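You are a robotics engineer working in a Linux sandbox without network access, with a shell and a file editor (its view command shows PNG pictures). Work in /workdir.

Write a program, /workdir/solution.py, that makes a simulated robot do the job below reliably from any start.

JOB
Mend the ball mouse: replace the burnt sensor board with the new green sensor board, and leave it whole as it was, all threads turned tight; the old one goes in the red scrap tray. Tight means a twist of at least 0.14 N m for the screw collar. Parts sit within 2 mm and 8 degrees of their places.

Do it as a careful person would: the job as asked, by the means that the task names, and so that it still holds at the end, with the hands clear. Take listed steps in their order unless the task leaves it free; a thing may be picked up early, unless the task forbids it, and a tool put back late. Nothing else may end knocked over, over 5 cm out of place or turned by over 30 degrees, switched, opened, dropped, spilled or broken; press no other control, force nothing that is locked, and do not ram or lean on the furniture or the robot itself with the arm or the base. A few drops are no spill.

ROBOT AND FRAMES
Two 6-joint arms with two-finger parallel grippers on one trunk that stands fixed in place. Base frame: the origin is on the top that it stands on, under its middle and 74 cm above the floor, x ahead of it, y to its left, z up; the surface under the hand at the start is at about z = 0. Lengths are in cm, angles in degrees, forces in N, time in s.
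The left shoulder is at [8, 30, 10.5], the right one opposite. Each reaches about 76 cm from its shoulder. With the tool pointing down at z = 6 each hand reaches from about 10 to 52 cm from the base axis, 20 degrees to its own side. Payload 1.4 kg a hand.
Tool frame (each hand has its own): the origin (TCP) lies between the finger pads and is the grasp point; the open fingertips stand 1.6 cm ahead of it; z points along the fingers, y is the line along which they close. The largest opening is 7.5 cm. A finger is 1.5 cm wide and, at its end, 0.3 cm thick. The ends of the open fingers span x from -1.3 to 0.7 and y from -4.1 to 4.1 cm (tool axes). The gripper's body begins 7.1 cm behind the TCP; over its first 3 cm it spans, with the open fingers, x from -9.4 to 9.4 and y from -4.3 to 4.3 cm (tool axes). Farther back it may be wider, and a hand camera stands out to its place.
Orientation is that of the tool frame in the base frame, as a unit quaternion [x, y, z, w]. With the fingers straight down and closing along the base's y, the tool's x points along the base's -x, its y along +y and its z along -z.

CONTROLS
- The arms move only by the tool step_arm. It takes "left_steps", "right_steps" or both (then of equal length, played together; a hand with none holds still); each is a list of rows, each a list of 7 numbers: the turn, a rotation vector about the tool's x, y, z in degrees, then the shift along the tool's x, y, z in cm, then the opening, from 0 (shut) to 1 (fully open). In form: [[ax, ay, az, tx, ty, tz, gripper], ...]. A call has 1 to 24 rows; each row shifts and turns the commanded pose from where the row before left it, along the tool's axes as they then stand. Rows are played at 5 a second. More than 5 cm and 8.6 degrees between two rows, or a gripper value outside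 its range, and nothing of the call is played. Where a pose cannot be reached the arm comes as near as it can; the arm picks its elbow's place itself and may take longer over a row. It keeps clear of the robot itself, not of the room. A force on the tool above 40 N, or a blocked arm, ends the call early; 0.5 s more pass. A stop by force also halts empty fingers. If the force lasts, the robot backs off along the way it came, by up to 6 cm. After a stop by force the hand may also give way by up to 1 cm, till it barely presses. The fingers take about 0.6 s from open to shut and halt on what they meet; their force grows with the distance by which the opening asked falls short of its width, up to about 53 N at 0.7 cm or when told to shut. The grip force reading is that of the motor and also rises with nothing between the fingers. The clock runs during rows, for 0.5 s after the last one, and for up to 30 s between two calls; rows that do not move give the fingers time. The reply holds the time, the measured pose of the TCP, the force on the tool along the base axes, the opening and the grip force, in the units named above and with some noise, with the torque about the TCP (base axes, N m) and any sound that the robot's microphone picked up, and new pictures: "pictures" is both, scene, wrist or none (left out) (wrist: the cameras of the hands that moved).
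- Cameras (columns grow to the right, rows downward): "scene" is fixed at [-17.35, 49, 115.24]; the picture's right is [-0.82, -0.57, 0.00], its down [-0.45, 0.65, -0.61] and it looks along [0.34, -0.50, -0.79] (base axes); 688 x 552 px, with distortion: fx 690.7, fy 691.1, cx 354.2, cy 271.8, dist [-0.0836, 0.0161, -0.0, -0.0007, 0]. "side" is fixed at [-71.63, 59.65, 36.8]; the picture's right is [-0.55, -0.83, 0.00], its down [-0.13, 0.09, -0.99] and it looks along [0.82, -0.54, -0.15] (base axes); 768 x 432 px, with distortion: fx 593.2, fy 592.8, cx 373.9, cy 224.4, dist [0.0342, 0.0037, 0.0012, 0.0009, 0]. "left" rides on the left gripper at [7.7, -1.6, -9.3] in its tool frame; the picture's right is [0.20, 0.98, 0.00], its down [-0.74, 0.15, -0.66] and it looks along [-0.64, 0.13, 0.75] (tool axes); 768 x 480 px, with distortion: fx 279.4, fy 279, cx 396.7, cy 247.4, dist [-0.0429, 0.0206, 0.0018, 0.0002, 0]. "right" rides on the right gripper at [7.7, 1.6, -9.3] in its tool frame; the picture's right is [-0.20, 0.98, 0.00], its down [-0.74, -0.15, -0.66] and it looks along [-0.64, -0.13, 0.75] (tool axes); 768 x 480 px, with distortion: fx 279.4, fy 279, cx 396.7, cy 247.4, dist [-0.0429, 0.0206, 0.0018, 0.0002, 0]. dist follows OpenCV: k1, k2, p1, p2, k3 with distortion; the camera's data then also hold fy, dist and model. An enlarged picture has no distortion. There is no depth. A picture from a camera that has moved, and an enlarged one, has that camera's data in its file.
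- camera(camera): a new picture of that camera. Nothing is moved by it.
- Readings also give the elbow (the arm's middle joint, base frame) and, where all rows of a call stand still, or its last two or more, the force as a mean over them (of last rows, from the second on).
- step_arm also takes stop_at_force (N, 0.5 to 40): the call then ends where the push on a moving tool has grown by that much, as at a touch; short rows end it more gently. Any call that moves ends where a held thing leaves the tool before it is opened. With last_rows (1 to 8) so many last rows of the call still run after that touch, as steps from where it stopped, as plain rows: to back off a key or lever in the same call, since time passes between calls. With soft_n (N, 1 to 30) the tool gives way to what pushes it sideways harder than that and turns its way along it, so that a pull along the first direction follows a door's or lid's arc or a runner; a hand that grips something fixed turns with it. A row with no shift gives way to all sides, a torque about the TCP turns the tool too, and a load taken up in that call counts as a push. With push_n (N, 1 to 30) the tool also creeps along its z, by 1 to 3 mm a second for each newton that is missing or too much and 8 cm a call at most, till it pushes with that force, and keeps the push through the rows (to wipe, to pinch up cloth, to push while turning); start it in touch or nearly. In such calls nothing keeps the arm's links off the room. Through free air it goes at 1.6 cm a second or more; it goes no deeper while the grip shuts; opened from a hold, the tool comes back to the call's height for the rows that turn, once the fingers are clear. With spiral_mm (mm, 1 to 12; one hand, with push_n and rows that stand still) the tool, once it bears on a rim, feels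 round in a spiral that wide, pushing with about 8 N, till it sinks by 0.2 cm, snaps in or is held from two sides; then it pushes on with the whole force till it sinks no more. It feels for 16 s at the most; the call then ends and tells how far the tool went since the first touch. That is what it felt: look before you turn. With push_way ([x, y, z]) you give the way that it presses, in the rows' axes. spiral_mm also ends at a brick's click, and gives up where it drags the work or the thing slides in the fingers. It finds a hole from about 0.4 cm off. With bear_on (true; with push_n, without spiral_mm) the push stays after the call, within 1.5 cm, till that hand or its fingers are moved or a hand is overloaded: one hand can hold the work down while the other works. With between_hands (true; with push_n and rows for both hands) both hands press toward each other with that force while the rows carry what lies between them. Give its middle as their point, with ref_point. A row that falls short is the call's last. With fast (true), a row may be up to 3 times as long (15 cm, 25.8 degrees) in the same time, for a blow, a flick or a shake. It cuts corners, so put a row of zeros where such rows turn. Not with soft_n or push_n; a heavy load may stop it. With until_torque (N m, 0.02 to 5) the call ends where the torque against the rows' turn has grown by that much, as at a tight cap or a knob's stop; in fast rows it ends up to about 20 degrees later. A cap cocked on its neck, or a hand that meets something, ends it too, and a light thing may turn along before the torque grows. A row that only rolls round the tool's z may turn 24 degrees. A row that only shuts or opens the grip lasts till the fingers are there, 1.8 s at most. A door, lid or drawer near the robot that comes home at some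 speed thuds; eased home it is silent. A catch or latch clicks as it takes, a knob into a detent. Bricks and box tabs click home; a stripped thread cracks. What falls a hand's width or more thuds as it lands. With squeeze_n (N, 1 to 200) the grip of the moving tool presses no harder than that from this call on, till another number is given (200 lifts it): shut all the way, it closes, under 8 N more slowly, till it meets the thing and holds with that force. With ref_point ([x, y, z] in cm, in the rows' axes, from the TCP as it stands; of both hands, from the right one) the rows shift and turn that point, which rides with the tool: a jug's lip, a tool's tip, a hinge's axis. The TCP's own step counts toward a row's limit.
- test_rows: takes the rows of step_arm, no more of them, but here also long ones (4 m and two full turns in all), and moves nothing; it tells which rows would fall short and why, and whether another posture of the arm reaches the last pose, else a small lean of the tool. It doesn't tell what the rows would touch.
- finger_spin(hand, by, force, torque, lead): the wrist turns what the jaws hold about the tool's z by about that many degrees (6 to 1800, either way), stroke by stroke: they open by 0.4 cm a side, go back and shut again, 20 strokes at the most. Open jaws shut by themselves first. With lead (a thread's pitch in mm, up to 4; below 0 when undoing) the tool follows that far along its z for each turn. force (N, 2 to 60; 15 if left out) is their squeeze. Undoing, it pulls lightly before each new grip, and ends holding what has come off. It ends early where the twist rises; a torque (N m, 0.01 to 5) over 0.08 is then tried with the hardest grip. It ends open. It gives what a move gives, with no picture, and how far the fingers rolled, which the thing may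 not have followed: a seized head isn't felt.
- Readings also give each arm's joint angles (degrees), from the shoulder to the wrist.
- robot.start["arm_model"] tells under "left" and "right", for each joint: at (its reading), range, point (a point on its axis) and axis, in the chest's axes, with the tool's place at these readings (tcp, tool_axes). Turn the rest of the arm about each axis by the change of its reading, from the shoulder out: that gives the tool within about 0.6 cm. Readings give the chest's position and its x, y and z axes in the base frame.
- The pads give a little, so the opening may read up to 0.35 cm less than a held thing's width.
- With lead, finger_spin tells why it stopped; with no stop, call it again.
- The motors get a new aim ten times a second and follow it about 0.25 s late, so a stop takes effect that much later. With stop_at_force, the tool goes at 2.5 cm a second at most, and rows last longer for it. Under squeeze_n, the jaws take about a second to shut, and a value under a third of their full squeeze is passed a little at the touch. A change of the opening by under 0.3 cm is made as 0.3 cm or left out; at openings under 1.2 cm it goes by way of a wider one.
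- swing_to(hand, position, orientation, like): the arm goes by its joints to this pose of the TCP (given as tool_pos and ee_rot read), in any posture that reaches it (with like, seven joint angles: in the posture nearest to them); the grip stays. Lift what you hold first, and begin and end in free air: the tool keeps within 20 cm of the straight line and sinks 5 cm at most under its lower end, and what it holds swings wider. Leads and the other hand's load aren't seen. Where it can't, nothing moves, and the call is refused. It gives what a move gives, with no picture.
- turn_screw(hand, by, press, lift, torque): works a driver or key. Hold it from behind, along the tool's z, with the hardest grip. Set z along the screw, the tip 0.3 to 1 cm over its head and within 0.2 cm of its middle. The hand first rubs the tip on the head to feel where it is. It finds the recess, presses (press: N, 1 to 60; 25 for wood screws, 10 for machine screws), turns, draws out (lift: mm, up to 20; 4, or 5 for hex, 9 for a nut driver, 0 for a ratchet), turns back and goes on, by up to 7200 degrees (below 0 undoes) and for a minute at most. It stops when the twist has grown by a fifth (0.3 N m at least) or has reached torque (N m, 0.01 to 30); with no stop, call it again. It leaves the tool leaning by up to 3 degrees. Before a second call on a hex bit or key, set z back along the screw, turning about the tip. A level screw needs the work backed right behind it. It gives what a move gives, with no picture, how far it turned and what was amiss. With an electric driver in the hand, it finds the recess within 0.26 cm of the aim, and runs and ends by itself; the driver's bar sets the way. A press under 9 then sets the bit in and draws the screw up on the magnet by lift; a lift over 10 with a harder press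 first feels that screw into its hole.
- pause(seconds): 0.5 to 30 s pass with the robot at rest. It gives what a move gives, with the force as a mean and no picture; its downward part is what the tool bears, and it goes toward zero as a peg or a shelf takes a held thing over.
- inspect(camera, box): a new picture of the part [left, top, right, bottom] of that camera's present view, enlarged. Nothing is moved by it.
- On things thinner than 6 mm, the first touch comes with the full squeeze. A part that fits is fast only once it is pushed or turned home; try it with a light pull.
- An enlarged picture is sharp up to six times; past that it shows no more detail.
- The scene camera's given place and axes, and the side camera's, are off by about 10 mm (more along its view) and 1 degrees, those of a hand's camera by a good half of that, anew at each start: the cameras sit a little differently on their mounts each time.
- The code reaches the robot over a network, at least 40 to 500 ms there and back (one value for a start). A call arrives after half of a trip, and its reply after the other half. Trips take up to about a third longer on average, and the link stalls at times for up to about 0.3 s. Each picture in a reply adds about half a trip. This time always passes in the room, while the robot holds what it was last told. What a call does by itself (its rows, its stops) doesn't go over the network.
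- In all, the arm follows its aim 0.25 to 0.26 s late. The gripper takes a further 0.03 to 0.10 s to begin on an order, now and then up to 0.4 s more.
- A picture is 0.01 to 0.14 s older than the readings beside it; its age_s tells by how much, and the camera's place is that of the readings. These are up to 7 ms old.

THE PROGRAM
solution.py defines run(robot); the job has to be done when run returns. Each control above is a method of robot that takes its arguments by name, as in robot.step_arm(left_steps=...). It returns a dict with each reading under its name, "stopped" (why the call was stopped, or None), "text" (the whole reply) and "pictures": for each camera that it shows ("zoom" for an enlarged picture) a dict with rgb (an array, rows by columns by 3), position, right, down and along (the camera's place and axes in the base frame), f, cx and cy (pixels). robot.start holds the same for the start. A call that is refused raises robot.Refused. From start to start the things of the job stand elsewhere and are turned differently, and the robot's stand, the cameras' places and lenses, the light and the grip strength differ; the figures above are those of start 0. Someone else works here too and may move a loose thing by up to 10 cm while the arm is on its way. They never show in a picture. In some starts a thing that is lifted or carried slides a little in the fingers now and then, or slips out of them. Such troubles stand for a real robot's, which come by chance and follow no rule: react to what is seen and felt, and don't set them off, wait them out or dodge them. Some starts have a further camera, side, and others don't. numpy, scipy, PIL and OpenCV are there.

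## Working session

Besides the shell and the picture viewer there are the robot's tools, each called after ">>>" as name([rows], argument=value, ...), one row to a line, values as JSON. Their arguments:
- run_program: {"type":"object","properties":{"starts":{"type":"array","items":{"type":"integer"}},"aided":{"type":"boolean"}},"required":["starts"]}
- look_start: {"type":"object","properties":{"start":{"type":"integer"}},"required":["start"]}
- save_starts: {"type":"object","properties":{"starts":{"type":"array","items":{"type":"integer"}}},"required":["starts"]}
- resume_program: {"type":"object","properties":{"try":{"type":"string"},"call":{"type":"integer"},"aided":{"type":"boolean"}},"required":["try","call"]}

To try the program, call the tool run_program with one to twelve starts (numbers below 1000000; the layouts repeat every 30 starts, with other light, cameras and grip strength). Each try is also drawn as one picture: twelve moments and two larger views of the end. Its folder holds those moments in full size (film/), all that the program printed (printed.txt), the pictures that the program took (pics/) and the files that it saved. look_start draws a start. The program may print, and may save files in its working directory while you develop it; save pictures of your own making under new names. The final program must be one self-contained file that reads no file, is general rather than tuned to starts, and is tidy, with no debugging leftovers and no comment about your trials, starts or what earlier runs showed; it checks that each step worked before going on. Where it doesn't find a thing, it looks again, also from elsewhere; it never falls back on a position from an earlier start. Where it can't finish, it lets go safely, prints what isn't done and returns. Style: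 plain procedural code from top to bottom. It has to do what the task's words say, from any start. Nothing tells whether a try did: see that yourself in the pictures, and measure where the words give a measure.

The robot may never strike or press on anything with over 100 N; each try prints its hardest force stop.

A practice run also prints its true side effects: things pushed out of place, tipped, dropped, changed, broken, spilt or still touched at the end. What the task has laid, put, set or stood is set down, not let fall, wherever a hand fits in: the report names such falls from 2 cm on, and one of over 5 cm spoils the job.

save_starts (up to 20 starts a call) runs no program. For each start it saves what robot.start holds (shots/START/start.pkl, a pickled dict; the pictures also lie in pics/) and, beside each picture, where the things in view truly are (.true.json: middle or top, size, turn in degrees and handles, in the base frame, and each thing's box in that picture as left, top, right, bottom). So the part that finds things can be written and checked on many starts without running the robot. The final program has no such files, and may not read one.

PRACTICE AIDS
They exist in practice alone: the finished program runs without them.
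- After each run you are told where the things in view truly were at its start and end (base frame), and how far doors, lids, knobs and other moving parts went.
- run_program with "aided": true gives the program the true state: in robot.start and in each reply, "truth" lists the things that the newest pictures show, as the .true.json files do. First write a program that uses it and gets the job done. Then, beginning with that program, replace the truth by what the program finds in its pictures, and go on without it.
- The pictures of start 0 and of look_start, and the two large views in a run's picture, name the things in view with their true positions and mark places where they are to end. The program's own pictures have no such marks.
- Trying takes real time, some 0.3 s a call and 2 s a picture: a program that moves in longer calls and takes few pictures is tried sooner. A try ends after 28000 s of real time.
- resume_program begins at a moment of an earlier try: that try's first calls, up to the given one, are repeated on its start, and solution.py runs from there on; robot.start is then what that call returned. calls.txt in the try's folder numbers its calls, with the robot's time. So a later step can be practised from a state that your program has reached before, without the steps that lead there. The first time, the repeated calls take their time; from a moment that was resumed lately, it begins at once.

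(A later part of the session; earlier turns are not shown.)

```bash
cd /workdir; awk '/DONE ball mouse/{f=1} f' runs/022_start71/dbg.txt | cut -c1-125 | awk 'NR<=62' | grep -v "sight left mouse 0.4 True q \(1.00\|0.9[5-9]\)"; echo ...; grep -nE "PRINT|False|SEARCH" runs/022_start71/dbg.txt | tail -32 | cut -c1-120
```

```text
[575 741s] DONE ball mouse
[575 741s] PRINT done: put the ball back
[575 741s] GRASP collar mouse left tilt 0 yaw -150
[579 753s] travel left [15.94 10.96 11.83] goal [15.88 11.12 10.94]
[580 753s] sight left collar 2.5 True q 0.96 [16.03 11.05  0.36] yaw 59.6 lean 1.0
[583 757s] sight left collar 0.6 True q 0.93 [15.94 11.02  0.35] yaw 59.6 lean 0.9
[588 763s] sight left collar 0.4 True q 0.87 [15.84 11.04  0.34] yaw 59.6 lean 0.7
[589 766s] shut 5.81 27.3 F [-0.3 -0.5  0. ]
[590 766s] held collar True q 0.89 [0.15 0.   3.05] up [-0.19  0.42] gap 5.81
[592 768s] held collar True q 0.89 [0.16 0.   3.05] up [-0.21  0.42] gap 5.81
[594 773s] travel left [29.11  0.48 13.46] goal [29.32  0.78 13.24]
[595 773s] sight left mouse 2.5 True q 0.94 [29.55  0.78  0.04] yaw -89.6 lean 0.0
[597 775s] sight left mouse 0.6 True q 0.97 [29.52  0.76  0.02] yaw -89.7 lean 0.1
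[598 775s] held collar True q 0.86 [0.15 0.01 3.05] up [-0.19  0.36] gap 5.81
[605 783s] held collar True q 0.87 [0.15 0.   3.05] up [-0.17  0.44] gap 5.81
[606 783s] sight left mouse 0.4 True q 0.88 [29.33  0.64 -0.14] yaw -89.5 lean 6.8
[606 783s]   offset [-0.33  0.57  5.05] F [-1.4  3.4 -2. ]
[607 786s]   offset [-0.08 -0.34  4.58] F [-4.4  3.6 -3.4]
[608 786s] sight left mouse 0.4 True q 0.83 [29.21  0.61 -0.29] yaw -89.0 lean 9.7
[608 786s]   offset [-0.19 -0.06  4.79] F [-4.4  3.6 -3.4]
[609 788s]   offset [-0.15 -0.17  4.66] F [-1.6  0.8  0.7]
[610 788s] sight left mouse 0.4 False q 0.72 
[611 788s] sight left mouse 1.9 True q 0.77 [29.11  0.57 -0.4 ] yaw -88.8 lean 9.9
[611 788s]   offset [-0.03 -0.02  4.83] F [-1.6  0.8  0.7]
[612 791s]   offset [-0.12 -0.12  4.6 ] F [-1.5  1.3  0.2]
[613 791s] sight left mouse 0.4 True q 0.74 [29.16  0.58 -0.43] yaw -88.8 lean 9.7
[613 791s]   offset [-0.01  0.05  4.61] F [-1.5  1.3  0.2]
[614 793s]   offset [-0.22 -0.23  4.53] F [-0.1 -0.4  2.3]
[615 793s] sight left mouse 0.4 True q 0.72 [29.09  0.55 -0.39] yaw -88.8 lean 9.8
[615 793s]   offset [-0.06 -0.09  4.55] F [-0.1 -0.4  2.3]
[617 794s] sight left mouse 0.4 True q 0.72 [29.13  0.59 -0.38] yaw -88.8 lean 9.6
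[617 794s]   offset [-0.06 -0.09  4.54] F [ 1.8 -1.3  2.4]
[619 796s] sight left mouse 0.4 True q 0.70 [29.13  0.6  -0.4 ] yaw -88.9 lean 9.5
[619 796s]   offset [-0.05 -0.08  4.56] F [-0.5  0.1 -0.4]
[621 798s] sight left mouse 0.4 True q 0.71 [29.11  0.58 -0.37] yaw -89.0 lean 9.6
[621 798s]   offset [-0.05 -0.05  4.56] F [ 0.  -0.7  0.4]
[623 800s] sight left mouse 0.4 True q 0.69 [29.11  0.64 -0.38] yaw -89.1 lean 9.3
[623 800s]   offset [-0.04 -0.06  4.57] F [-2.2  1.3 -0.1]
[625 802s] sight left mouse 0.4 True q 0.70 [29.11  0.63 -0.39] yaw -89.0 lean 9.1
[625 802s]   offset [-0.05 -0.1   4.57] F [-0.9  1.1  0.7]
[627 804s] sight left mouse 0.4 True q 0.69 [29.15  0.59 -0.35] yaw -89.1 lean 8.9
[627 804s]   offset [-0.03 -0.1   4.56] F [ 3.1 -4.   2.7]
[629 806s] sight left mouse 0.4 True q 0.72 [29.15  0.63 -0.36] yaw -89.2 lean 9.1
[629 806s]   offset [-0.03 -0.06  4.57] F [ 0.7 -0.5  1. ]
[630 808s]   offset [-0.13 -0.17  4.54] F [-1.   0.3  1.5]
[631 808s] sight left mouse 0.4 True q 0.69 [29.13  0.64 -0.36] yaw -89.3 lean 8.7
[631 808s]   offset [-0.02 -0.08  4.56] F [-1.   0.3  1.5]
[633 810s] sight left mouse 0.4 True q 0.68 [29.12  0.6  -0.32] yaw -89.5 lean 8.6
[633 810s]   offset [-0.03 -0.07  4.56] F [ 0.3 -0.7  1.3]
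[635 811s] sight left mouse 0.4 True q 0.72 [29.14  0.69 -0.36] yaw -89.5 lean 8.5
[635 811s]   offset [-0.03 -0.06  4.57] F [-0.8  0.9 -0.1]
[637 813s] sight left mouse 0.4 True q 0.69 [29.2   0.71 -0.31] yaw -89.5 lean 8.2
[637 813s]   offset [-0.04 -0.09  4.55] F [ 0.9 -1.2  2. ]
[639 815s] sight left mouse 0.4 True q 0.70 [29.21  0.73 -0.31] yaw -89.6 lean 8.1
[639 815s]   offset [-0.03 -0.07  4.55] F [ 2.4 -3.1  3. ]
[641 817s] sight left mouse 0.4 True q 0.71 [29.17  0.71 -0.28] yaw -89.7 lean 8.0
[641 817s]   offset [-0.02 -0.04  4.56] F [-1.   2.5  0.7]
[642 819s]   offset [-0.18 -0.25  4.52] F [ 0.4 -0.6  3.3]
[643 819s] sight left mouse 0.4 True q 0.70 [29.21  0.66 -0.27] yaw -89.9 lean 7.7
[643 819s]   offset [-0.02 -0.04  4.55] F [ 0.4 -0.6  3.3]
[644 819s] held collar True q 0.89 [0.15 0.01 3.05] up [-0.04  0.31] gap 5.81
[644 819s]   offset [-0.03 -0.03  4.55] F [ 0.4 -0.6  3.3]
...
11:[15 15s] sight right green board 2.5 False q 0.03 
20:[25 33s] PRINT done: find the parts
91:[152 225s] PRINT done: take the collar off
115:[206 287s] PRINT done: put the ball on its ring
138:[246 343s] PRINT done: take the cup off
164:[303 413s] PRINT done: take the lens off
191:[351 471s] PRINT done: put the burnt board in the tray
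237:[416 548s] PRINT done: fit the green board
296:[479 618s] PRINT done: fit the lens
349:[536 686s] PRINT done: fit the cup
368:[575 741s] PRINT done: put the ball back
388:[610 788s] sight left mouse 0.4 False q 0.72 
497:[712 886s] PRINT once more: the collar does not go in
504:[724 898s] sight left mouse 0.4 False q 0.96 
505:[725 898s] sight left mouse 1.9 False q 0.95 
507:[728 902s] SEARCHED mouse [31.5   1.23  1.2 ] yaw -93.0 lean 9.8 False
508:[728 902s] PRINT once more: the mouse was not where it was expected
646:[853 1025s] PRINT once more: the collar does not go in
653:[864 1036s] sight left mouse 0.4 False q 0.96 
654:[865 1036s] sight left mouse 1.9 False q 0.96 
655:[868 1040s] sight left mouse 2.5 False q 0.98 
657:[872 1048s] sight left mouse 2.5 False q 0.81 
658:[873 1048s] sight left mouse 2.5 False q 0.36 
659:[874 1048s] sight left mouse 2.5 False q 0.45 
662:[879 1058s] sight left mouse 2.5 False q 0.37 
665:[884 1067s] sight left mouse 2.5 False q 0.78 
666:[884 1067s] PRINT stopped: the mouse is not to be found; not done: screw the collar tight
674:[904 1099s] PRINT real time 1373 cpu 85
```

```bash
cd /workdir; ls dev; wc -l dev/p1.py dev/p2.py dev/p3.py dev/debug.py; cat dev/p1.py
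```

```text
bundle.py
bundle2.py
col.sh
ctl0.py
debug.py
dims.py
dims2.py
e1.py
e2.py
e3.py
e4.py
e5.py
e6.py
g12.pkl
kin0.py
ld.py
lib0.py
load.py
mk.sh
mont.py
o12.pkl
p1.py
p2.py
p3.py
p3_v1.py
sol.py
sol_old.py
sum.sh
t1.py
t10.py
t2.py
t20.py
t21.py
t22.py
t23.py
t3.py
t4.py
t5.py
t6.py
t7.py
t8.py
t9.py
v12.pkl
vis0.py
vk.py
x1.py
x2.py
  383 dev/p1.py
  462 dev/p2.py
  488 dev/p3.py
   73 dev/debug.py
 1406 total
"""Mend the ball mouse: swap its burnt sensor board for the green one.

The mouse is a stack on a threaded boss: board, lens, bearing cup, ball, screw collar.
Things are found with the hand cameras, by colour first and then by fitting their outlines.
Poses are 4 x 4 matrices in the base frame; lengths are in cm and angles in degrees.
"""
import cv2
import numpy as np
from scipy.spatial import ConvexHull


class Retry(Exception):
    """A part slipped, was missed or did not go in; the step can be begun again."""


class Stuck(Exception):
    """The job cannot be finished."""


# ---------------------------------------------------------------- geometry

def turn(vector):
    return cv2.Rodrigues(np.radians(np.asarray(vector, float)))[0]


def angles(rotation):
    return np.degrees(cv2.Rodrigues(np.ascontiguousarray(rotation))[0].ravel())


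def pose(rotation=(0, 0, 0), place=(0, 0, 0)):
    T = np.eye(4)
    T[:3, :3] = turn(rotation) if np.ndim(rotation) == 1 else rotation
    T[:3, 3] = place
    return T


def inverse(T):
    return pose(T[:3, :3].T, -T[:3, :3].T @ T[:3, 3])


def apply(T, points):
    return np.asarray(points, float) @ T[:3, :3].T + T[:3, 3]


def raised(T, height):
    return pose(place=(0, 0, height)) @ T


def spun(T, angle):
    return T @ pose((0, 0, angle))


def facing(T, other):
    """The things look the same after half a turn: give the reading that is nearer to another pose."""
    return T if T[:3, 0] @ other[:3, 0] >= 0 else spun(T, 180)


def heading(vector):
    return np.degrees(np.arctan2(vector[1], vector[0]))


def wrap(angle, period=360):
    return (angle + period / 2) % period - period / 2


def lean(T):
    return np.degrees(np.arccos(np.clip(T[2, 2], -1, 1)))


def difference(goal, T):
    return np.r_[angles(goal[:3, :3] @ T[:3, :3].T), goal[:3, 3] - T[:3, 3]]


def downward(yaw, tilt=0):
    """Tool axes with the fingers down, the camera facing yaw and the tips tilted that way."""
    return turn((0, 0, yaw)) @ turn((0, -tilt, 0)) @ np.diag([-1.0, 1, -1])


def circle(radius, z, x=0, count=48):
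    a = np.arange(count) * 2 * np.pi / count
    return np.c_[x + radius * np.cos(a), radius * np.sin(a), np.full(count, z)]


def lathe(*profile, count=48):
    return np.vstack([circle(radius, z, count=count) for radius, z in profile])


def sphere(radius, z, count):
    steps = np.linspace(0, np.pi, count + 1)
    return lathe(*zip(radius * np.sin(steps), z + radius * np.cos(steps)), count=2 * count)


def oblong(length, width, z, x=0, y=0):
    return np.array([[x + a * length / 2, y + b * width / 2, z]
                     for a, b in ((1, 1), (-1, 1), (-1, -1), (1, -1))])


def rounded(length, width, z, rounding):
    corners = oblong(length - 2 * rounding, width - 2 * rounding, z)
    return (corners[:, None] + circle(rounding, 0, count=24)).reshape(-1, 3)


def block(length, width, foot, top, rounding):
    r = rounding
    corners = np.vstack([oblong(length - 2 * r, width - 2 * r, z) for z in (foot + r, top - r)])
    return (corners[:, None] + sphere(r, 0, 8)).reshape(-1, 3)


def faces(points):
    return np.unique(ConvexHull(points).equations.round(4), axis=0)


# ---------------------------------------------------------------- the things

# An edge is (points, colour weights): the weighted colour rises across it, going outward.
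# Points that lie in one plane are a line on the thing; others stand for their silhouette.
DARK, LIGHT, ANY = (.33, .33, .33), (-.33, -.33, -.33), (0, 0, 0)
BLUE, RED, YELLOW = (.5, 0, -.5), (-.6, .3, .3), (-.3, -.3, .6)
GREEN, NOT_GREEN, GOLD = (.4, -.7, .3), (-.4, .7, -.3), (-.8, .4, 0)

PLATE = block(12.02, 10, .97, 1.57, .25)
BOSS = lathe((1.83, 2.31), (1.83, 2.75))
DISC = lathe((1.66, 0), (1.66, .16))
CHIP = block(1.6, 1.2, .16, .87, .04)
PADS = [oblong(.32, .175, .25, x, y) for x in (-.4, .4) for y in (-1.258, 1.258)]
LENS = block(2.1, 1.9, 0, 1.065, .04)
CUP = lathe((2.416, 0), (2.416, 3.715))
BALL = sphere(1.65, 1.7, 16)
COLLAR = lathe((2.975, 0), (2.975, 4.37), (2.105, 5.9))
TRAY = np.vstack([rounded(10.9, 9, .55, .87), rounded(11, 8.97, 2.68, .8)])

# radius, height: bulk.  colour, area: its patch in a picture (cm2).  keyed: its yaw matters.
# turns: how freely a fit may turn it about x, y and z.  margin: what a picture shows round it.
# sure: the share of its edges that a picture has to show.
# seat: height of its foot in the mouse; home: how far above that it counts as seated.
# ledges: heights over the seat at which it has to pass an edge.
# width, tip, squeeze: the grip's width, the height of the fingertips over its foot, and the force.
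KEYED = dict(keyed=True, turns=(3, 3, 6), margin=0, sure=.55)
ROUND = dict(KEYED, keyed=False, turns=(3, 3, .1))
BOARD = dict(KEYED, solids=[DISC, CHIP], radius=1.7, height=.87,
             seat=3.29, ledges=[.55], home=.15, width=1.2, tip=.47, squeeze=20)
THINGS = {
    'mouse': dict(KEYED, edges=[(PLATE, BLUE), (circle(2.505, 2.31), ANY), (BOSS, DARK)], solids=[BOSS],
                  radius=7.8, height=1.6, colour='blue', area=(30, 220), sure=.6),
    'tray': dict(KEYED, edges=[(TRAY, RED), (rounded(10.55, 8.5, 2.68, .65), DARK)], solids=[],
                 radius=7.1, height=2.8, colour='red', area=(40, 220)),
    'ring': dict(ROUND, edges=[(lathe((2, 0), (2, .58)), DARK), (circle(1.2, .58), ANY)], solids=[],
                 radius=2, height=.6, colour='dark', area=(4, 22), sure=.72),
    'burnt board': dict(BOARD, edges=[(DISC, ANY), (circle(.205, .87), LIGHT)]
                        + [(pad, LIGHT) for pad in PADS], colour='dark', area=(1.5, 16)),
    'green board': dict(BOARD, edges=[(DISC, GREEN), (CHIP, NOT_GREEN), (circle(.205, .87), LIGHT)]
                        + [(pad, GOLD) for pad in PADS], colour='green', area=(1.5, 14)),
    'lens': dict(KEYED, edges=[(LENS, YELLOW), (circle(.397, 1.07), DARK)], solids=[LENS],
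                 radius=1.42, height=1.07, colour='yellow', area=(1.5, 12),
                 seat=3.45, ledges=[.71], home=.15, width=1.9, tip=.4, squeeze=20),
    'cup': dict(ROUND, edges=[(CUP, ANY), (circle(2.416, 3.715), (0, 0, -1)), (circle(1.71, 3.715), ANY),
                              (circle(.796, 2.81), ANY)], solids=[],
                radius=2.42, height=3.7, colour='white', area=(6, 60),
                seat=2.3, ledges=[1.15, .45], home=.2, width=4.84, tip=1.6, squeeze=20),
    'ball': dict(ROUND, edges=[(BALL, RED)], solids=[], turns=(.01, .01, .01), margin=9,
                 radius=1.7, height=3.4, colour='red', area=(4, 22),
                 seat=5.05, ledges=[], home=.5, width=3.4, tip=1.25, squeeze=25),
    'collar': dict(ROUND, edges=[(COLLAR, DARK), (circle(2.105, 5.9), ANY), (circle(1.617, 5.9), ANY)],
                   solids=[], radius=2.98, height=5.9, colour='dark', area=(18, 110),
                   seat=1.65, ledges=[4.35, .66], home=.6, width=5.95, tip=1.35, squeeze=30),
}
for thing in THINGS.values():
    thing['solids'] = [(faces(piece), np.eye(4)) for piece in thing['solids']]

# The parts' bodies, each of which may hide those before it.
BODIES = {'burnt board': [DISC, CHIP], 'green board': [DISC, CHIP], 'lens': [LENS],
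          'cup': [CUP], 'collar': [COLLAR], 'ball': [sphere(1.7, 1.7, 6)]}
BODIES = {name: [faces(piece) for piece in pieces] for name, pieces in BODIES.items()}

LANDMARKS = ('mouse', 'tray', 'ring')
PIN_TOP = 3.85
FULL_GAP = 7.5
PLAY = 1.2     # how much wider than a part the fingers open
PITCH = .2
THREAD = .4    # how far the collar rises before it comes off
TIGHT = .31    # the twist (N m) that only the collar's seat can give
FINGERTIP = np.array([.1, 0, 1.6])
JOINTS = (0, 1, 3, 4, 5, 6)
SIDE = {'left': 1, 'right': -1}
ROBOT_COLUMNS = [(0, 0, 6, 99), (6, 30, 6, 99), (6, -30, 6, 99)]
CELLS = np.mgrid[8:58, -52:53, 0:1].reshape(3, -1).T.astype(float)
LOOKOUTS = ((20, 22, 0), (20, 5, -10), (28, 18, -60), (27, 34, 10), (20, 12, 50))

ROOM = {}      # the robot, its readings, and which cells of the table were seen and are bare
ARMS = {}      # for each hand: its kinematics, errors, camera and what it holds
PLACES = {}    # for each thing: its pose as last seen
STACK = {}     # for each part in the mouse: its pose in the mouse's frame


def finger(gap, side):
    """The blade of one finger, in the tool frame."""
    tip = [[x, y, 1.6] for x in (.7, -.42) for y in (0, .28)]
    root = [[x, y, -1.2] for x in (.7, -2.9) for y in (.05, .82)]
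    return (np.array(tip + root) + [0, gap / 2, 0]) * [1, side, 1]


def finger_root(gap, side):
    low = [[x, y, -1.2] for x in (.7, -4.5) for y in (.05, .82)]
    high = [[x, y, -5] for x in (.7, -9.4) for y in (.3, 3)]
    return (np.array(low + high) + [0, gap / 2, 0]) * [1, side, 1]


# ---------------------------------------------------------------- outlines in pictures

def project(picture, points):
    x, y = points[..., 0] / points[..., 2], points[..., 1] / points[..., 2]
    k1, k2, p1, p2, k3 = picture.get('dist', np.zeros(5))
    r = x * x + y * y
    s = 1 + r * (k1 + r * (k2 + r * k3))
    u = x * s + 2 * p1 * x * y + p2 * (r + 2 * x * x)
    v = y * s + 2 * p2 * x * y + p1 * (r + 2 * y * y)
    return np.stack([u * picture['f'] + picture['cx'],
                     v * picture.get('fy', picture['f']) + picture['cy']], -1)


def ray(picture, pixel):
    lens = np.array([[picture['f'], 0, picture['cx']],
                     [0, picture.get('fy', picture['f']), picture['cy']], [0, 0, 1.0]])
    flat = cv2.undistortPoints(np.array([[pixel]], float), lens,
                               np.array(picture.get('dist', np.zeros(5)), float))
    direction = np.r_[flat.ravel(), 1]
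    return direction / np.linalg.norm(direction)


def hidden(solid, eye, points, margin):
    """Whether the lines of sight from the eye to the points pass through a convex solid."""
    start = solid[:, :3] @ eye + solid[:, 3] - margin
    slope = (points - eye) @ solid[:, :3].T
    crossing = -start / np.where(slope == 0, 1e-12, slope)
    return np.where(slope < 0, crossing, 0).max(1) < np.where(slope >= 0, crossing, 1).min(1).clip(max=1)


def visible(picture, T, points, screens):
    """Which points of a thing at T (camera frame) show; screens are (solid, pose, margin)."""
    seen = apply(T, points)
    ahead = seen[:, 2] > .4 * np.linalg.norm(seen, axis=1)
    pixels = project(picture, np.where(ahead[:, None], seen, [0, 0, 1]))
    shown = ahead & (pixels > 3).all(1) & (pixels < np.array(picture['rgb'].shape[1::-1]) - 4).all(1)
    for solid, at, margin in screens:
        back = inverse(at)
        shown &= ~hidden(solid, back[:3, 3], apply(back, seen), margin)
    return shown


def edge_points(picture, thing, T, screens):
    """Visible points on a thing's edges, their outward normals in the picture and their weights."""
    points, normals, weights = [], [], []
    for shape, weight in thing['edges']:
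        flat = project(picture, apply(T, shape))
        loop = shape[ConvexHull(flat).vertices]
        sides = np.roll(loop, -1, 0) - loop
        lengths = np.linalg.norm(sides, axis=1)
        ends = np.r_[0, np.cumsum(lengths)]
        count = int(max(10, ends[-1] / (.05 + .025 * thing['radius'])))
        steps = (np.arange(count) + .5) * ends[-1] / count
        i = np.searchsorted(ends, steps) - 1
        way = sides[i] / lengths[i, None]
        on = loop[i] + way * (steps - ends[i])[:, None]
        along = project(picture, apply(T, on + way * 1e-3)) - project(picture, apply(T, on))
        along /= np.linalg.norm(along, axis=1)[:, None] + 1e-12
        points.append(on)
        normals.append(np.c_[along[:, 1], -along[:, 0]])
        weights.append(np.tile(weight, (count, 1)))
    points, normals, weights = map(np.concatenate, (points, normals, weights))
    own = [(solid, T @ at, -.02) for solid, at in thing['solids']]
    shown = visible(picture, T, points, own + screens) & (points[:, 2] > thing.get('above', -99))
    return points[shown], normals[shown], weights[shown]


def nearest_edges(picture, pixels, normals, weights, reach):
    """For each pixel: how far along its normal the best edge lies, and that edge's contrast."""
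    if 'soft' not in picture:
        picture['soft'] = cv2.GaussianBlur(picture['rgb'].astype(np.float32), (0, 0), .8)
    steps = np.arange(-reach - 4, reach + 5)
    profile = 0
    for aside in (-2, 0, 2):
        at = pixels[:, None] + normals[:, None] * steps[:, None] + aside * normals[:, None, ::-1] * [-1, 1]
        profile = profile + cv2.remap(picture['soft'], at.astype(np.float32), None,
                                      cv2.INTER_LINEAR, borderMode=cv2.BORDER_REPLICATE) / 3
    slope = profile[:, 2:] - profile[:, :-2]
    rise = slope / (profile[:, 1:-1] + 25)
    contrast = np.where(weights.any(1)[:, None], np.einsum('nsc,nc->ns', rise, weights),
                        np.linalg.norm(rise, axis=2) / 1.7)
    here = contrast[:, 3:-3]
    peaks = np.where((here >= contrast[:, 2:-4]) & (here >= contrast[:, 4:-2]), here, 0)
    rows = np.arange(len(pixels))
    peak = (peaks * np.exp(-.5 * (steps[4:-4] / reach) ** 2)).argmax(1)
    steepness = np.linalg.norm(slope, axis=2)
    top = peak + 1 + steepness[rows[:, None], peak[:, None] + np.arange(1, 6)].argmax(1)
    a, b, c = (steepness[rows, top + k] for k in (-1, 0, 1))
    return top - reach - 3 + np.clip((a - c) / (2 * (a - 2 * b + c) - 1e-9), -1, 1), peaks[rows, peak]


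def best(results):
    """Of pairs of a pose and its quality, the one with the highest quality."""
    return max(results, key=lambda result: result[1])


def nudged(T, change, pivot):
    rotation = turn(change[:3])
    return T @ pose(rotation, pivot - rotation @ pivot + change[3:])


def fit(picture, thing, T, screens, spread):
    """Refine a thing's pose in the camera frame; also give the share of its edges that were found."""
    pivot = np.array([0, 0, thing['height'] / 2])
    stiffness = np.asarray(spread, float) ** -2
    change = np.zeros(6)
    for reach in (16, 8, 4, 3):
        points, normals, weights = edge_points(picture, thing, nudged(T, change, pivot), screens)
        if len(points) < 25:
            return T, 0

        def pixels(trial):
            return project(picture, apply(nudged(T, trial, pivot), points))

        start = pixels(change)
        offset, contrast = nearest_edges(picture, start, normals, weights, reach)
        trust = np.clip(contrast / .02 - 1, 0, 1)
        slopes = np.stack([((pixels(change + e * 1e-4) - start) * normals).sum(1) / 1e-4
                           for e in np.eye(6)], 1)
        for cutoff in np.geomspace(reach * 1.5, max(1.5, reach / 4), 6):
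            miss = ((pixels(change) - start) * normals).sum(1) - offset
            weight = trust * np.clip(1 - (miss / cutoff) ** 2, 0, 1) ** 2 / max(1, reach / 4) ** 2
            change = change - np.linalg.solve(slopes.T @ (slopes * weight[:, None]) + np.diag(stiffness),
                                              slopes.T @ (weight * miss) + stiffness * change)
    return nudged(T, change, pivot), np.mean((np.abs(miss) < 1.5) & (trust > .3))


def hunt(picture, thing, T, screens, span, yaws):
    """Slide and turn a thing's outline over the picture; give the best match at each distance."""
    pivot = np.array([0, 0, thing['height'] / 2])
    middle = apply(T, pivot)
    distance = np.linalg.norm(middle)
    scale = picture['f'] / middle[2]
    shrink = max(1, thing['radius'] * scale / 32)
    n = int(span * scale / shrink) + 1
    small = cv2.resize(picture['rgb'], None, fx=1 / shrink, fy=1 / shrink, interpolation=cv2.INTER_AREA)
    small = cv2.GaussianBlur(small.astype(np.float32), (0, 0), 1)
    slopes = [np.pad(g / (small + 25), ((n + 2, n + 2), (n + 2, n + 2), (0, 0)))
              for g in np.gradient(small, axis=(1, 0))]
    tinted = {weight: [g @ np.float32(weight if any(weight) else DARK) for g in slopes]
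              for _, weight in thing['edges']}

    def slide(depth, yaw):
        trial = pose(place=middle * (depth - 1)) @ spun(T, yaw)
        points, normals, weights = edge_points(picture, thing, trial, screens)
        corners = ((project(picture, apply(trial, points)) + .5) / shrink + 1.5).round().astype(int)
        match = np.zeros((2 * n + 1, 2 * n + 1), np.float32)
        for (u, v), normal, weight in zip(corners, normals.astype(np.float32), weights):
            window = np.s_[v:v + 2 * n + 1, u:u + 2 * n + 1]
            across, down = tinted[tuple(weight)]
            rise = np.tanh((across[window] * normal[0] + down[window] * normal[1]) / .05)
            match += rise if weight.any() else np.abs(rise) / 2
        v, u = np.unravel_index(match.argmax(), match.shape)
        way = ray(picture, project(picture, middle) + shrink * np.array([u - n, v - n]))
        return pose(place=(way * distance - middle) * depth) @ trial, match.max() / (len(points) + 10)

    steps = round(span / distance / .035)
    return [best(slide(depth, yaw) for yaw in yaws) for depth in 1 + .035 * np.arange(-steps, steps + 1)]


def measure(picture, thing, T, screens, span, yaws, spread):
    """The best fit of a thing, begun at its expected pose and at the likeliest matches round it."""
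    matches = sorted(hunt(picture, thing, T, screens, span, yaws), key=lambda match: -match[1])
    return best(fit(picture, thing, start, screens, spread) for start, _ in [(T, 0)] + matches[:7])


def colours(picture, gain):
    """Masks of the colours in a picture; the gain makes the table's wood read (1.5, 1.25, 0.9)."""
    r, g, b = np.log(cv2.GaussianBlur(picture['rgb'].astype(np.float32), (0, 0), 1) * gain + .05).transpose(2, 0, 1)
    return {'wood': (np.abs(r - g - .18) < .12) & (np.abs(g - b - .33) < .17) & (g > -.65),
            'blue': (b - r > .15) & (g > -.7),
            'green': (g - r > .35) & (g - b > .1),
            'red': r - g > .6,
            'yellow': (g - b > .65) & (r - g < .35),
            'white': (np.abs(r - b) < .25) & (g > -.1),
            'dark': (np.maximum(r, g) < -.35) & (g - r < .3)}
```

```bash
cd /workdir; cat dev/p2.py
```

```text
# ---------------------------------------------------------------- the arms

def chain(hand, joints):
    """The tool's pose at these joint angles, and how each joint turns and shifts it."""
    arm = ARMS[hand]
    T, axes, points = arm['chest'], [], []
    for axis, point, angle in zip(arm['axes'], arm['points'], joints - arm['zero']):
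        axes.append(T[:3, :3] @ axis)
        points.append(apply(T, point))
        rotation = turn(axis * angle)
        T = T @ pose(rotation, point - rotation @ point)
    T = T @ arm['tool']
    return T, np.vstack([np.transpose(axes), np.radians(np.cross(axes, T[:3, 3] - points)).T])


def corrected(hand, joints, errors=None):
    """Like chain, for where the tool truly is: with joint offsets, sag and the tool's own offset."""
    errors = ARMS[hand]['errors'] if errors is None else errors
    shoulder, elbow = np.radians([joints[1], joints[1] + joints[2] - 90])
    sag = [0, errors[6] * np.sin(shoulder), errors[7] * np.cos(elbow), 0, 0, 0]
    T, slopes = chain(hand, joints + errors[:6] + sag)
    return T @ pose(errors[8:11], errors[11:14]), slopes


def solve(model, hand, goal, joints):
    """Joint angles that put the tool at the goal, and how far they stay from their limits."""
    for _ in range(15):
        T, slopes = model(hand, joints)
        step = np.linalg.lstsq(slopes, difference(goal, T), rcond=None)[0]
        joints = joints + step / max(1, np.abs(step).max() / 25)
        if np.abs(step).max() < .02:
            low, high = ARMS[hand]['limits']
            return joints, min((joints - low).min(), (high - joints).min())
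    return joints, -99


def bearing(hand, place):
    return heading(place[:2] - [6, 30 * SIDE[hand]])


def posture(hand, goal):
    outward = bearing(hand, goal[:3, 3])
    roll = wrap(heading(-goal[:3, 0]) - outward)
    return solve(corrected, hand, goal, np.array([-outward * SIDE[hand], 20, 90, 70, 90, roll * SIDE[hand]]))


def leaning_posture(hand, goal):
    """The posture for the goal, with the tool leaning outward as far as the wrist needs."""
    axis = turn((0, 0, bearing(hand, goal[:3, 3]))) @ [0, -1, 0]
    for tilt in range(0, 45, 2):
        joints, slack = posture(hand, pose(turn(axis * tilt) @ goal[:3, :3], goal[:3, 3]))
        if slack > 2:
            return joints
    raise Retry('a place is out of reach')


def tool(hand):
    return corrected(hand, ARMS[hand]['joints'])[0]


def eye(hand):
    return tool(hand) @ ARMS[hand]['mount']


def reading(hand, name):
    return np.array(ROOM['readings'][hand + '_' + name], float)


def read_pose(hand):
    *vector, w = reading(hand, 'ee_rot')
    size = np.linalg.norm(vector)
    return pose(np.array(vector) / size * np.degrees(2 * np.arctan2(size, w)), reading(hand, 'tool_pos'))


def note(reply):
    ROOM['readings'].update(reply)
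    for hand, arm in ARMS.items():
        arm['joints'] = solve(chain, hand, read_pose(hand), reading(hand, 'joint angles')[list(JOINTS)])[0]


def lost(hand):
    """Whether the part that the hand held is no longer between its fingers."""
    name = ARMS[hand]['holds']
    return name is not None and reading(hand, 'finger_gap') < THINGS[name]['width'] * .8 - .2


def play(hand, rows, **options):
    """Play rows of turn and shift; give the reason if they were stopped."""
    arm = ARMS[hand]
    rows = [[*map(float, row), arm['gap'] / FULL_GAP] for row in rows]
    for first in range(0, len(rows), 24):
        reply = ROOM['robot'].step_arm(**{hand + '_steps': rows[first:first + 24]}, **options)
        note(reply)
        if reply['stopped']:
            break
    if lost(hand):
        raise Retry('the %s slipped out' % arm['holds'])
    return reply['stopped']


def steps_between(hand, first, last, count):
    poses = [chain(hand, joints)[0] for joints in np.linspace(first, last, count + 1)]
    steps = [inverse(a) @ b for a, b in zip(poses, poses[1:])]
    return np.array([np.r_[angles(step[:3, :3]), step[:3, 3]] for step in steps])


def follow(hand, postures, stride=2.5, **options):
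    """Go through the postures, each joint moving evenly between them."""
    rows = []
    for first, last in zip([ARMS[hand]['joints']] + postures, postures):
        sizes = np.linalg.norm(steps_between(hand, first, last, 6).reshape(6, 2, 3), axis=2)
        rows.extend(steps_between(hand, first, last, int((6 * sizes / [7.5, stride]).max()) + 1))
    return play(hand, rows, **options)


def move(hand, goal, within=None, stride=1.5):
    """Move the tool straight to the goal; with within, correct until it rests that near."""
    for _ in range(6 if within else 1):
        start = tool(hand)
        way = difference(goal, start)
        count = int(np.linalg.norm(way[3:]) / 3) + 1
        stops = [pose(turn(way[:3] * part) @ start[:3, :3], start[:3, 3] + way[3:] * part)
                 for part in np.arange(1, count + 1) / count]
        if follow(hand, [leaning_posture(hand, stop) for stop in stops], stride):
            raise Retry('the %s hand met something' % hand)
        if within and np.linalg.norm(difference(goal, tool(hand))[3:]) < within:
            return


def open_hand(hand, gap):
    ARMS[hand].update(holds=None, gap=float(min(gap, FULL_GAP)))
    play(hand, [np.zeros(6)])


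def shut_hand(hand, squeeze):
    ARMS[hand]['gap'] = 0.0
    play(hand, [np.zeros(6)], squeeze_n=squeeze)


def columns(skip=()):
    """The known things as upright cylinders: x, y, radius, top."""
    found = [(*T[:2, 3], THINGS[name]['radius'], max(T[2, 3], 0) + THINGS[name]['height'])
             for name, T in PLACES.items() if name not in skip]
    if 'mouse' in PLACES and 'mouse' not in skip:
        found.append((*PLACES['mouse'][:2, 3], 2.5, PIN_TOP))
    return np.array(found + ROOM['stands']).reshape(-1, 4)


def obstacles(skip=()):
    """The known things, the robot, and whatever else stands on the table, taken to be tall."""
    strange = CELLS[ROOM['seen'] & ~ROOM['bare'], :2]
    return np.vstack([columns(skip), ROBOT_COLUMNS, np.c_[strange, np.tile([.5, 99], (len(strange), 1))]])


def clearance(points, cylinders):
    """For each point, its distance from the nearest cylinder."""
    apart = np.linalg.norm(points[:, None, :2] - cylinders[:, :2], axis=2) - cylinders[:, 2]
    return np.maximum(apart, points[:, None, 2] - cylinders[:, 3]).min(1, initial=99)


def gripper_points(gap):
    fingers = [part(gap, side) for part in (finger, finger_root) for side in (-1, 1)]
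    body = np.mgrid[-9.4:9.4:5j, -4.3:4.3:3j, -7.1:-7.1:1j].reshape(3, -1).T
    return np.vstack(fingers + [body])


def swing(hand, goal):
    """Carry the tool to the goal, no higher than it takes to pass over the things on the way."""
    arm, start = ARMS[hand], tool(hand)
    points = gripper_points(arm['gap'])
    lowest = min(start[2, 3], goal[2, 3])
    if arm['holds']:
        points = np.vstack([points, apply(arm['grasp'], circle(THINGS[arm['holds']]['radius'], 0, count=8))])
    elif np.linalg.norm((goal - start)[:2, 3]) > 4:
        lowest = max(lowest, 9)
    things = columns([arm['holds']]) + [0, 0, 1.5, 0]
    for height in np.arange(lowest, max(lowest, 16) + 1):
        ends = [raised(T, max(0, height - T[2, 3])) for T in (start, goal)]
        first, last = (leaning_posture(hand, T) for T in ends)
        swept = [apply(corrected(hand, joints)[0], points) for joints in np.linspace(first, last, 14)]
        if clearance(np.vstack(swept), things).min() > 1.3:
            break
    if ends[0][2, 3] > start[2, 3] + .2:
        move(hand, ends[0])
    if follow(hand, [last]):
        raise Retry('the %s hand met something' % hand)


def withdraw(hand):
    """Take the hand back to its own side, clear of the work."""
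    swing(hand, pose(downward(0), (25, 33 * SIDE[hand], 16)))
    ARMS[hand]['away'] = True


def travel(hand, goal):
    """Bring the hand over the goal, once the other one is out of its way."""
    for other in ARMS:
        if other != hand and not ARMS[other]['away']:
            withdraw(other)
    ARMS[hand]['away'] = False
    swing(hand, goal)


# ---------------------------------------------------------------- seeing

def camera_pose(picture):
    axes = np.array([picture['right'], picture['down'], picture['along']], float).T
    u, _, v = np.linalg.svd(axes)
    return pose(u @ v, picture['position'])


def photograph(hand, middle=None, radius=None):
    """A picture of the hand's camera: its whole view, or enlarged round a point of the base frame."""
    arm = ARMS[hand]
    if middle is None:
        picture = dict(ROOM['robot'].camera(camera=hand)['pictures'][hand])
    else:
        lens = arm['lens']
        size = np.array(lens['rgb'].shape[1::-1])
        point = apply(inverse(eye(hand)), middle)
        point[2] = max(point[2], .3 * np.linalg.norm(point))
        half = np.clip(radius * lens['f'] * np.linalg.norm(point) / point[2] ** 2, 40, size[1] / 2)
        centre = np.clip(project(lens, point), half, size - half)
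        box = [int(value) for value in (*(centre - half), *(centre + half))]
        picture = dict(ROOM['robot'].inspect(camera=hand, box=box)['pictures']['zoom'])
    arm['joints'] = solve(chain, hand, camera_pose(picture) @ inverse(arm['read mount']), arm['joints'])[0]
    return picture


def close_up(hand, thing, T, span):
    half = thing['height'] / 2
    return photograph(hand, apply(T, [0, 0, half]), np.hypot(thing['radius'], half) + thing['margin'] + span)


def screens_for(hand, name):
    """What may hide the named thing from the hand's camera: the fingers and the other parts."""
    arm = ARMS[hand]
    at_tool, at_base = inverse(arm['mount']), inverse(eye(hand))
    gap = reading(hand, 'finger_gap')
    screens = [(faces(part(gap, side)), at_tool, .06) for part in (finger, finger_root) for side in (-1, 1)]
    order = list(BODIES)
    for other in order[order.index(name) + 1 if name in order else 0:]:
        if other in PLACES and other != arm['holds'] and not (name == 'mouse' and other in STACK):
            screens += [(piece, at_base @ PLACES[other], -.03) for piece in BODIES[other]]
    if arm['holds'] not in (None, name):
        screens += [(piece, at_tool @ arm['grasp'], .12) for piece in BODIES[arm['holds']]]
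    return screens


def calibrate(hand):
    """Find where the camera sits from the outline of the fingertips; give the fit's quality."""
    arm = ARMS[hand]
    gap = reading(hand, 'finger_gap')
    tips = dict(edges=[(finger(gap, side), DARK) for side in (-1, 1)], solids=[], above=-.7, radius=2.5, height=1)
    picture = photograph(hand, tool(hand)[:3, 3], 6.5)
    T, quality = measure(picture, tips, inverse(arm['read mount']), [], 2.2, [0], (.3, .3, .3, 1, 1, 1))
    if quality > arm['calibrated']:
        arm.update(mount=inverse(T), calibrated=quality)


def learn(hand, name, T):
    """Update the arm's errors (a Kalman filter) from a sighting of a thing that lies on the table."""
    arm = ARMS[hand]
    errors, doubt = arm['errors'], arm['doubt']

    def misfit(trial):
        seen = corrected(hand, arm['joints'], trial)[0] @ arm['mount'] @ T
        return np.r_[np.degrees(seen[:2, 2]), seen[2, 3], seen[:2, 3] - trial[14:16],
                     wrap(heading(seen[:, 0]) - trial[16], 180)]

    travelled = np.abs(arm['joints'] - arm['learnt at'])
    doubt[:6, :6] += np.diag(.006 + .001 * travelled)
    doubt[14:, 14:] += np.diag([.03, .03, .2]) ** 2
    if name != arm['landmark'] or np.abs(misfit(errors)[3:] / [.5, .5, 1.5]).max() > 1:
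        errors[14:] += misfit(errors)[3:]
        doubt[14:], doubt[:, 14:] = 0, 0
        doubt[14:, 14:] = 100 * np.eye(3)
    miss = misfit(errors)
    slopes = np.stack([(misfit(errors + e * 1e-3) - miss) / 1e-3 for e in np.eye(17)], 1)
    noise = [.3, .3, .06, .04, .04, .2] if name == 'mouse' else [2, 2, .25, .15, .15, 50]
    expected = slopes @ doubt @ slopes.T + np.diag(noise) ** 2
    expected *= max(1, miss @ np.linalg.solve(expected, miss) / 16)
    gain = doubt @ slopes.T @ np.linalg.inv(expected)
    errors -= gain @ miss
    doubt -= gain @ slopes @ doubt
    arm.update({'landmark': name, 'learnt at': arm['joints']})


def settle(name, T):
    """Record a thing's pose; the parts in the mouse go along with it."""
    PLACES[name] = T
    if name == 'mouse':
        PLACES.update({part: T @ seat for part, seat in STACK.items()})
    elif name in STACK:
        STACK[name] = inverse(PLACES['mouse']) @ T


def collar_height():
    return STACK['collar'][2, 3] - THINGS['collar']['seat']


def assembled_mouse(rough):
    """The mouse's base with the parts that hide it; a rough look also takes in a tight collar's outline."""
    thing = dict(THINGS['mouse'])
    thing['solids'] = thing['solids'] + [(piece, seat) for part, seat in STACK.items() for piece in BODIES[part]]
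    if rough and 'collar' in STACK and abs(collar_height()) < .06:
        thing['edges'] = thing['edges'] + [(apply(STACK['collar'], shape), weight)
                                           for shape, weight in THINGS['collar']['edges']]
    return thing


def sight(hand, name, span=.4, guess=None):
    """Measure a thing that lies within span of its last place, or of a guess with unknown yaw."""
    thing = assembled_mouse(span > 2) if name == 'mouse' else THINGS[name]
    expected = PLACES[name] if guess is None else guess
    picture = close_up(hand, thing, expected, span)
    start, screens = inverse(eye(hand)) @ expected, screens_for(hand, name)

    def attempt(yaws, handicap=0):
        T, quality = measure(picture, thing, start, screens, span, yaws, (*thing['turns'], 1, 1, 1))
        return T, quality - handicap

    if not thing['keyed'] or span < 1:
        T, quality = attempt([0])
    elif guess is None:
        T, quality = best([attempt([-7, 0, 7]), attempt([83, 90, 97], handicap=.07)])
    else:
        T, quality = best(attempt(range(first, first + 60, 10)) for first in (0, 60, 120))
    framed = visible(picture, T, thing['edges'][0][0], []).mean() > (.55 if guess is None else .85)
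    if quality < thing['sure'] or not framed or lean(eye(hand) @ T) > (10 if name in LANDMARKS else 25):
        return False
    if name in LANDMARKS:
        learn(hand, name, T)
    settle(name, facing(eye(hand) @ T, PLACES.get(name, expected)))
    return True


def sight_held(hand):
    """Measure how the part sits in the fingers."""
    arm = ARMS[hand]
    thing = THINGS[arm['holds']]
    picture = close_up(hand, thing, tool(hand) @ arm['grasp'], 1)
    screens = screens_for(hand, arm['holds'])
    pivot = apply(arm['grasp'], [0, 0, thing['height'] / 2])
    fits = []
    for pitch in thing['turns'][1] * np.array([0, -3, 3, -6, 6]):
        guess = nudged(inverse(arm['mount']), np.r_[0, pitch, 0, 0, 0, 0], pivot) @ arm['grasp']
        fits.append(measure(picture, thing, guess, screens, 1, [0], (*thing['turns'], .5, .5, .5)))
        if fits[-1][1] > .75:
            break
    T, quality = best(fits)
    if quality > .5:
        arm['grasp'] = arm['mount'] @ T
    return quality > .5


def overview(hand):
    """The colours in the camera's whole view, without the gripper."""
    arm = ARMS[hand]
    picture = photograph(hand)
    screens = [(solid, at, .4) for solid, at, margin in screens_for(hand, None) if margin > 0]
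    shown = visible(picture, inverse(eye(hand)), CELLS, screens)
    u, v = project(picture, apply(inverse(eye(hand)), CELLS[shown])).round().astype(int).T
    if 'gain' not in arm:
        near = CELLS[shown, 0] < 36
        arm['gain'] = np.float32([1.5, 1.25, .9] / np.median(picture['rgb'][v[near], u[near]], axis=0))
    return dict(picture=picture, masks=colours(picture, arm['gain']), shown=shown, pixels=(v, u), eye=eye(hand))


def chart(view, near=None):
    """Mark the cells of the table that show bare wood; round a place, the new view overrules."""
    shown = view['shown']
    wood = np.zeros(len(CELLS), bool)
    wood[shown] = view['masks']['wood'][view['pixels']]
    for x, y, radius, top in columns([arm['holds'] for arm in ARMS.values()]):
        shown = shown & (np.hypot(*(CELLS[:, :2] - [x, y]).T) > radius + 2)
        bulk = faces(lathe((radius + 1, 0), (radius + 1, top + 1), count=12) + [x, y, 0])
        shown &= ~hidden(bulk, view['eye'][:3, 3], CELLS, 0)
    if near is not None:
        shown = shown & (np.hypot(*(CELLS[:, :2] - near).T) < 7)
        ROOM['bare'][shown] = False
    ROOM['seen'] |= shown
    ROOM['bare'] |= wood


def spot(hand, view, name):
    """Look for a thing among the patches of its colour, the likeliest first."""
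    thing, picture, camera = THINGS[name], view['picture'], view['eye']
    mask = cv2.morphologyEx(view['masks'][thing['colour']].astype(np.uint8), cv2.MORPH_OPEN, np.ones((2, 2)))
    mask = cv2.morphologyEx(mask, cv2.MORPH_CLOSE, np.ones((5, 5)))
    guesses = []
    for outline in cv2.findContours(mask, cv2.RETR_EXTERNAL, cv2.CHAIN_APPROX_SIMPLE)[0]:
        patch = cv2.moments(cv2.convexHull(outline))
        if patch['m00'] < 30:
            continue
        way = ray(picture, (patch['m10'] / patch['m00'], patch['m01'] / patch['m00']))
        fall = max(-(camera[:3, :3] @ way)[2], .01)
        distance = (camera[2, 3] - thing['height'] / 2) / fall
        place = apply(camera, way * distance) * [1, 1, 0]
        area = patch['m00'] * (distance / picture['f']) ** 2 * way[2] ** 3 / fall
        if thing['area'][0] < area < thing['area'][1] and 4 < place[0] < 58 and abs(place[1]) < 52:
            guesses.append(place)
    last = PLACES[name][:3, 3] if name in PLACES else camera[:3, 3]
    guesses = sorted(guesses, key=lambda place: np.linalg.norm((place - last)[:2]))[:4]
    if name in BODIES and name in PLACES:
        guesses.append(apply(PLACES['mouse'], [0, 0, thing['seat'] + .5]))
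    return any(sight(hand, name, 2.5, pose(place=place)) for place in guesses)


def go_to_lookout(hand, lookout):
    x, y, yaw = lookout
    travel(hand, pose(downward(yaw * SIDE[hand]), (x, y * SIDE[hand], 16)))


def search(hand, name):
    """Find a thing that is not where it was: from here, then from the lookouts."""
    STACK.pop(name, None)
    lookers = [hand] + [other for other in ARMS if other != hand and not ARMS[hand]['holds']]
    for looker, lookout in [(hand, None)] + [(looker, lookout) for looker in lookers for lookout in LOOKOUTS]:
        if lookout:
            go_to_lookout(looker, lookout)
        if spot(looker, overview(looker), name):
            break
    else:
        raise Stuck('the %s is not to be found' % name)
    if name in BODIES:
        seat = inverse(PLACES['mouse']) @ PLACES[name]
        if np.hypot(*seat[:2, 3]) < 2 and seat[2, 3] > THINGS[name]['seat'] - .6:
            STACK[name] = seat


def survey():
    """Set up both hands, find the things of the job and chart the free table."""
    wanted = ('mouse', 'ring', 'green board', 'tray')
    for name in ('burnt board', 'lens', 'cup', 'ball', 'collar'):
        STACK[name] = pose(place=(0, 0, THINGS[name]['seat']))
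    for hand in ARMS:
        calibrate(hand)
        withdraw(hand)
    views = []
    for hand in ('right', 'left'):
        for lookout in LOOKOUTS[:2]:
            go_to_lookout(hand, lookout)
            calibrate(hand)
            view = overview(hand)
            if 'mouse' not in PLACES or not sight(hand, 'mouse', 3):
                spot(hand, view, 'mouse')
            for name in wanted[1:]:
                if name not in PLACES:
                    spot(hand, view, name)
            views.append(view)
        if ARMS[hand]['calibrated'] < .5:
            raise Stuck('the %s camera does not show the fingers' % hand)
    for name in wanted:
        if name not in PLACES:
            search('left', name)
    PLACES['green board'] = facing(PLACES['green board'], PLACES['mouse'])
    ROOM['stands'].append((*PLACES['green board'][:2, 3], 3.6, 1.2))
    for view in views:
        chart(view)
```

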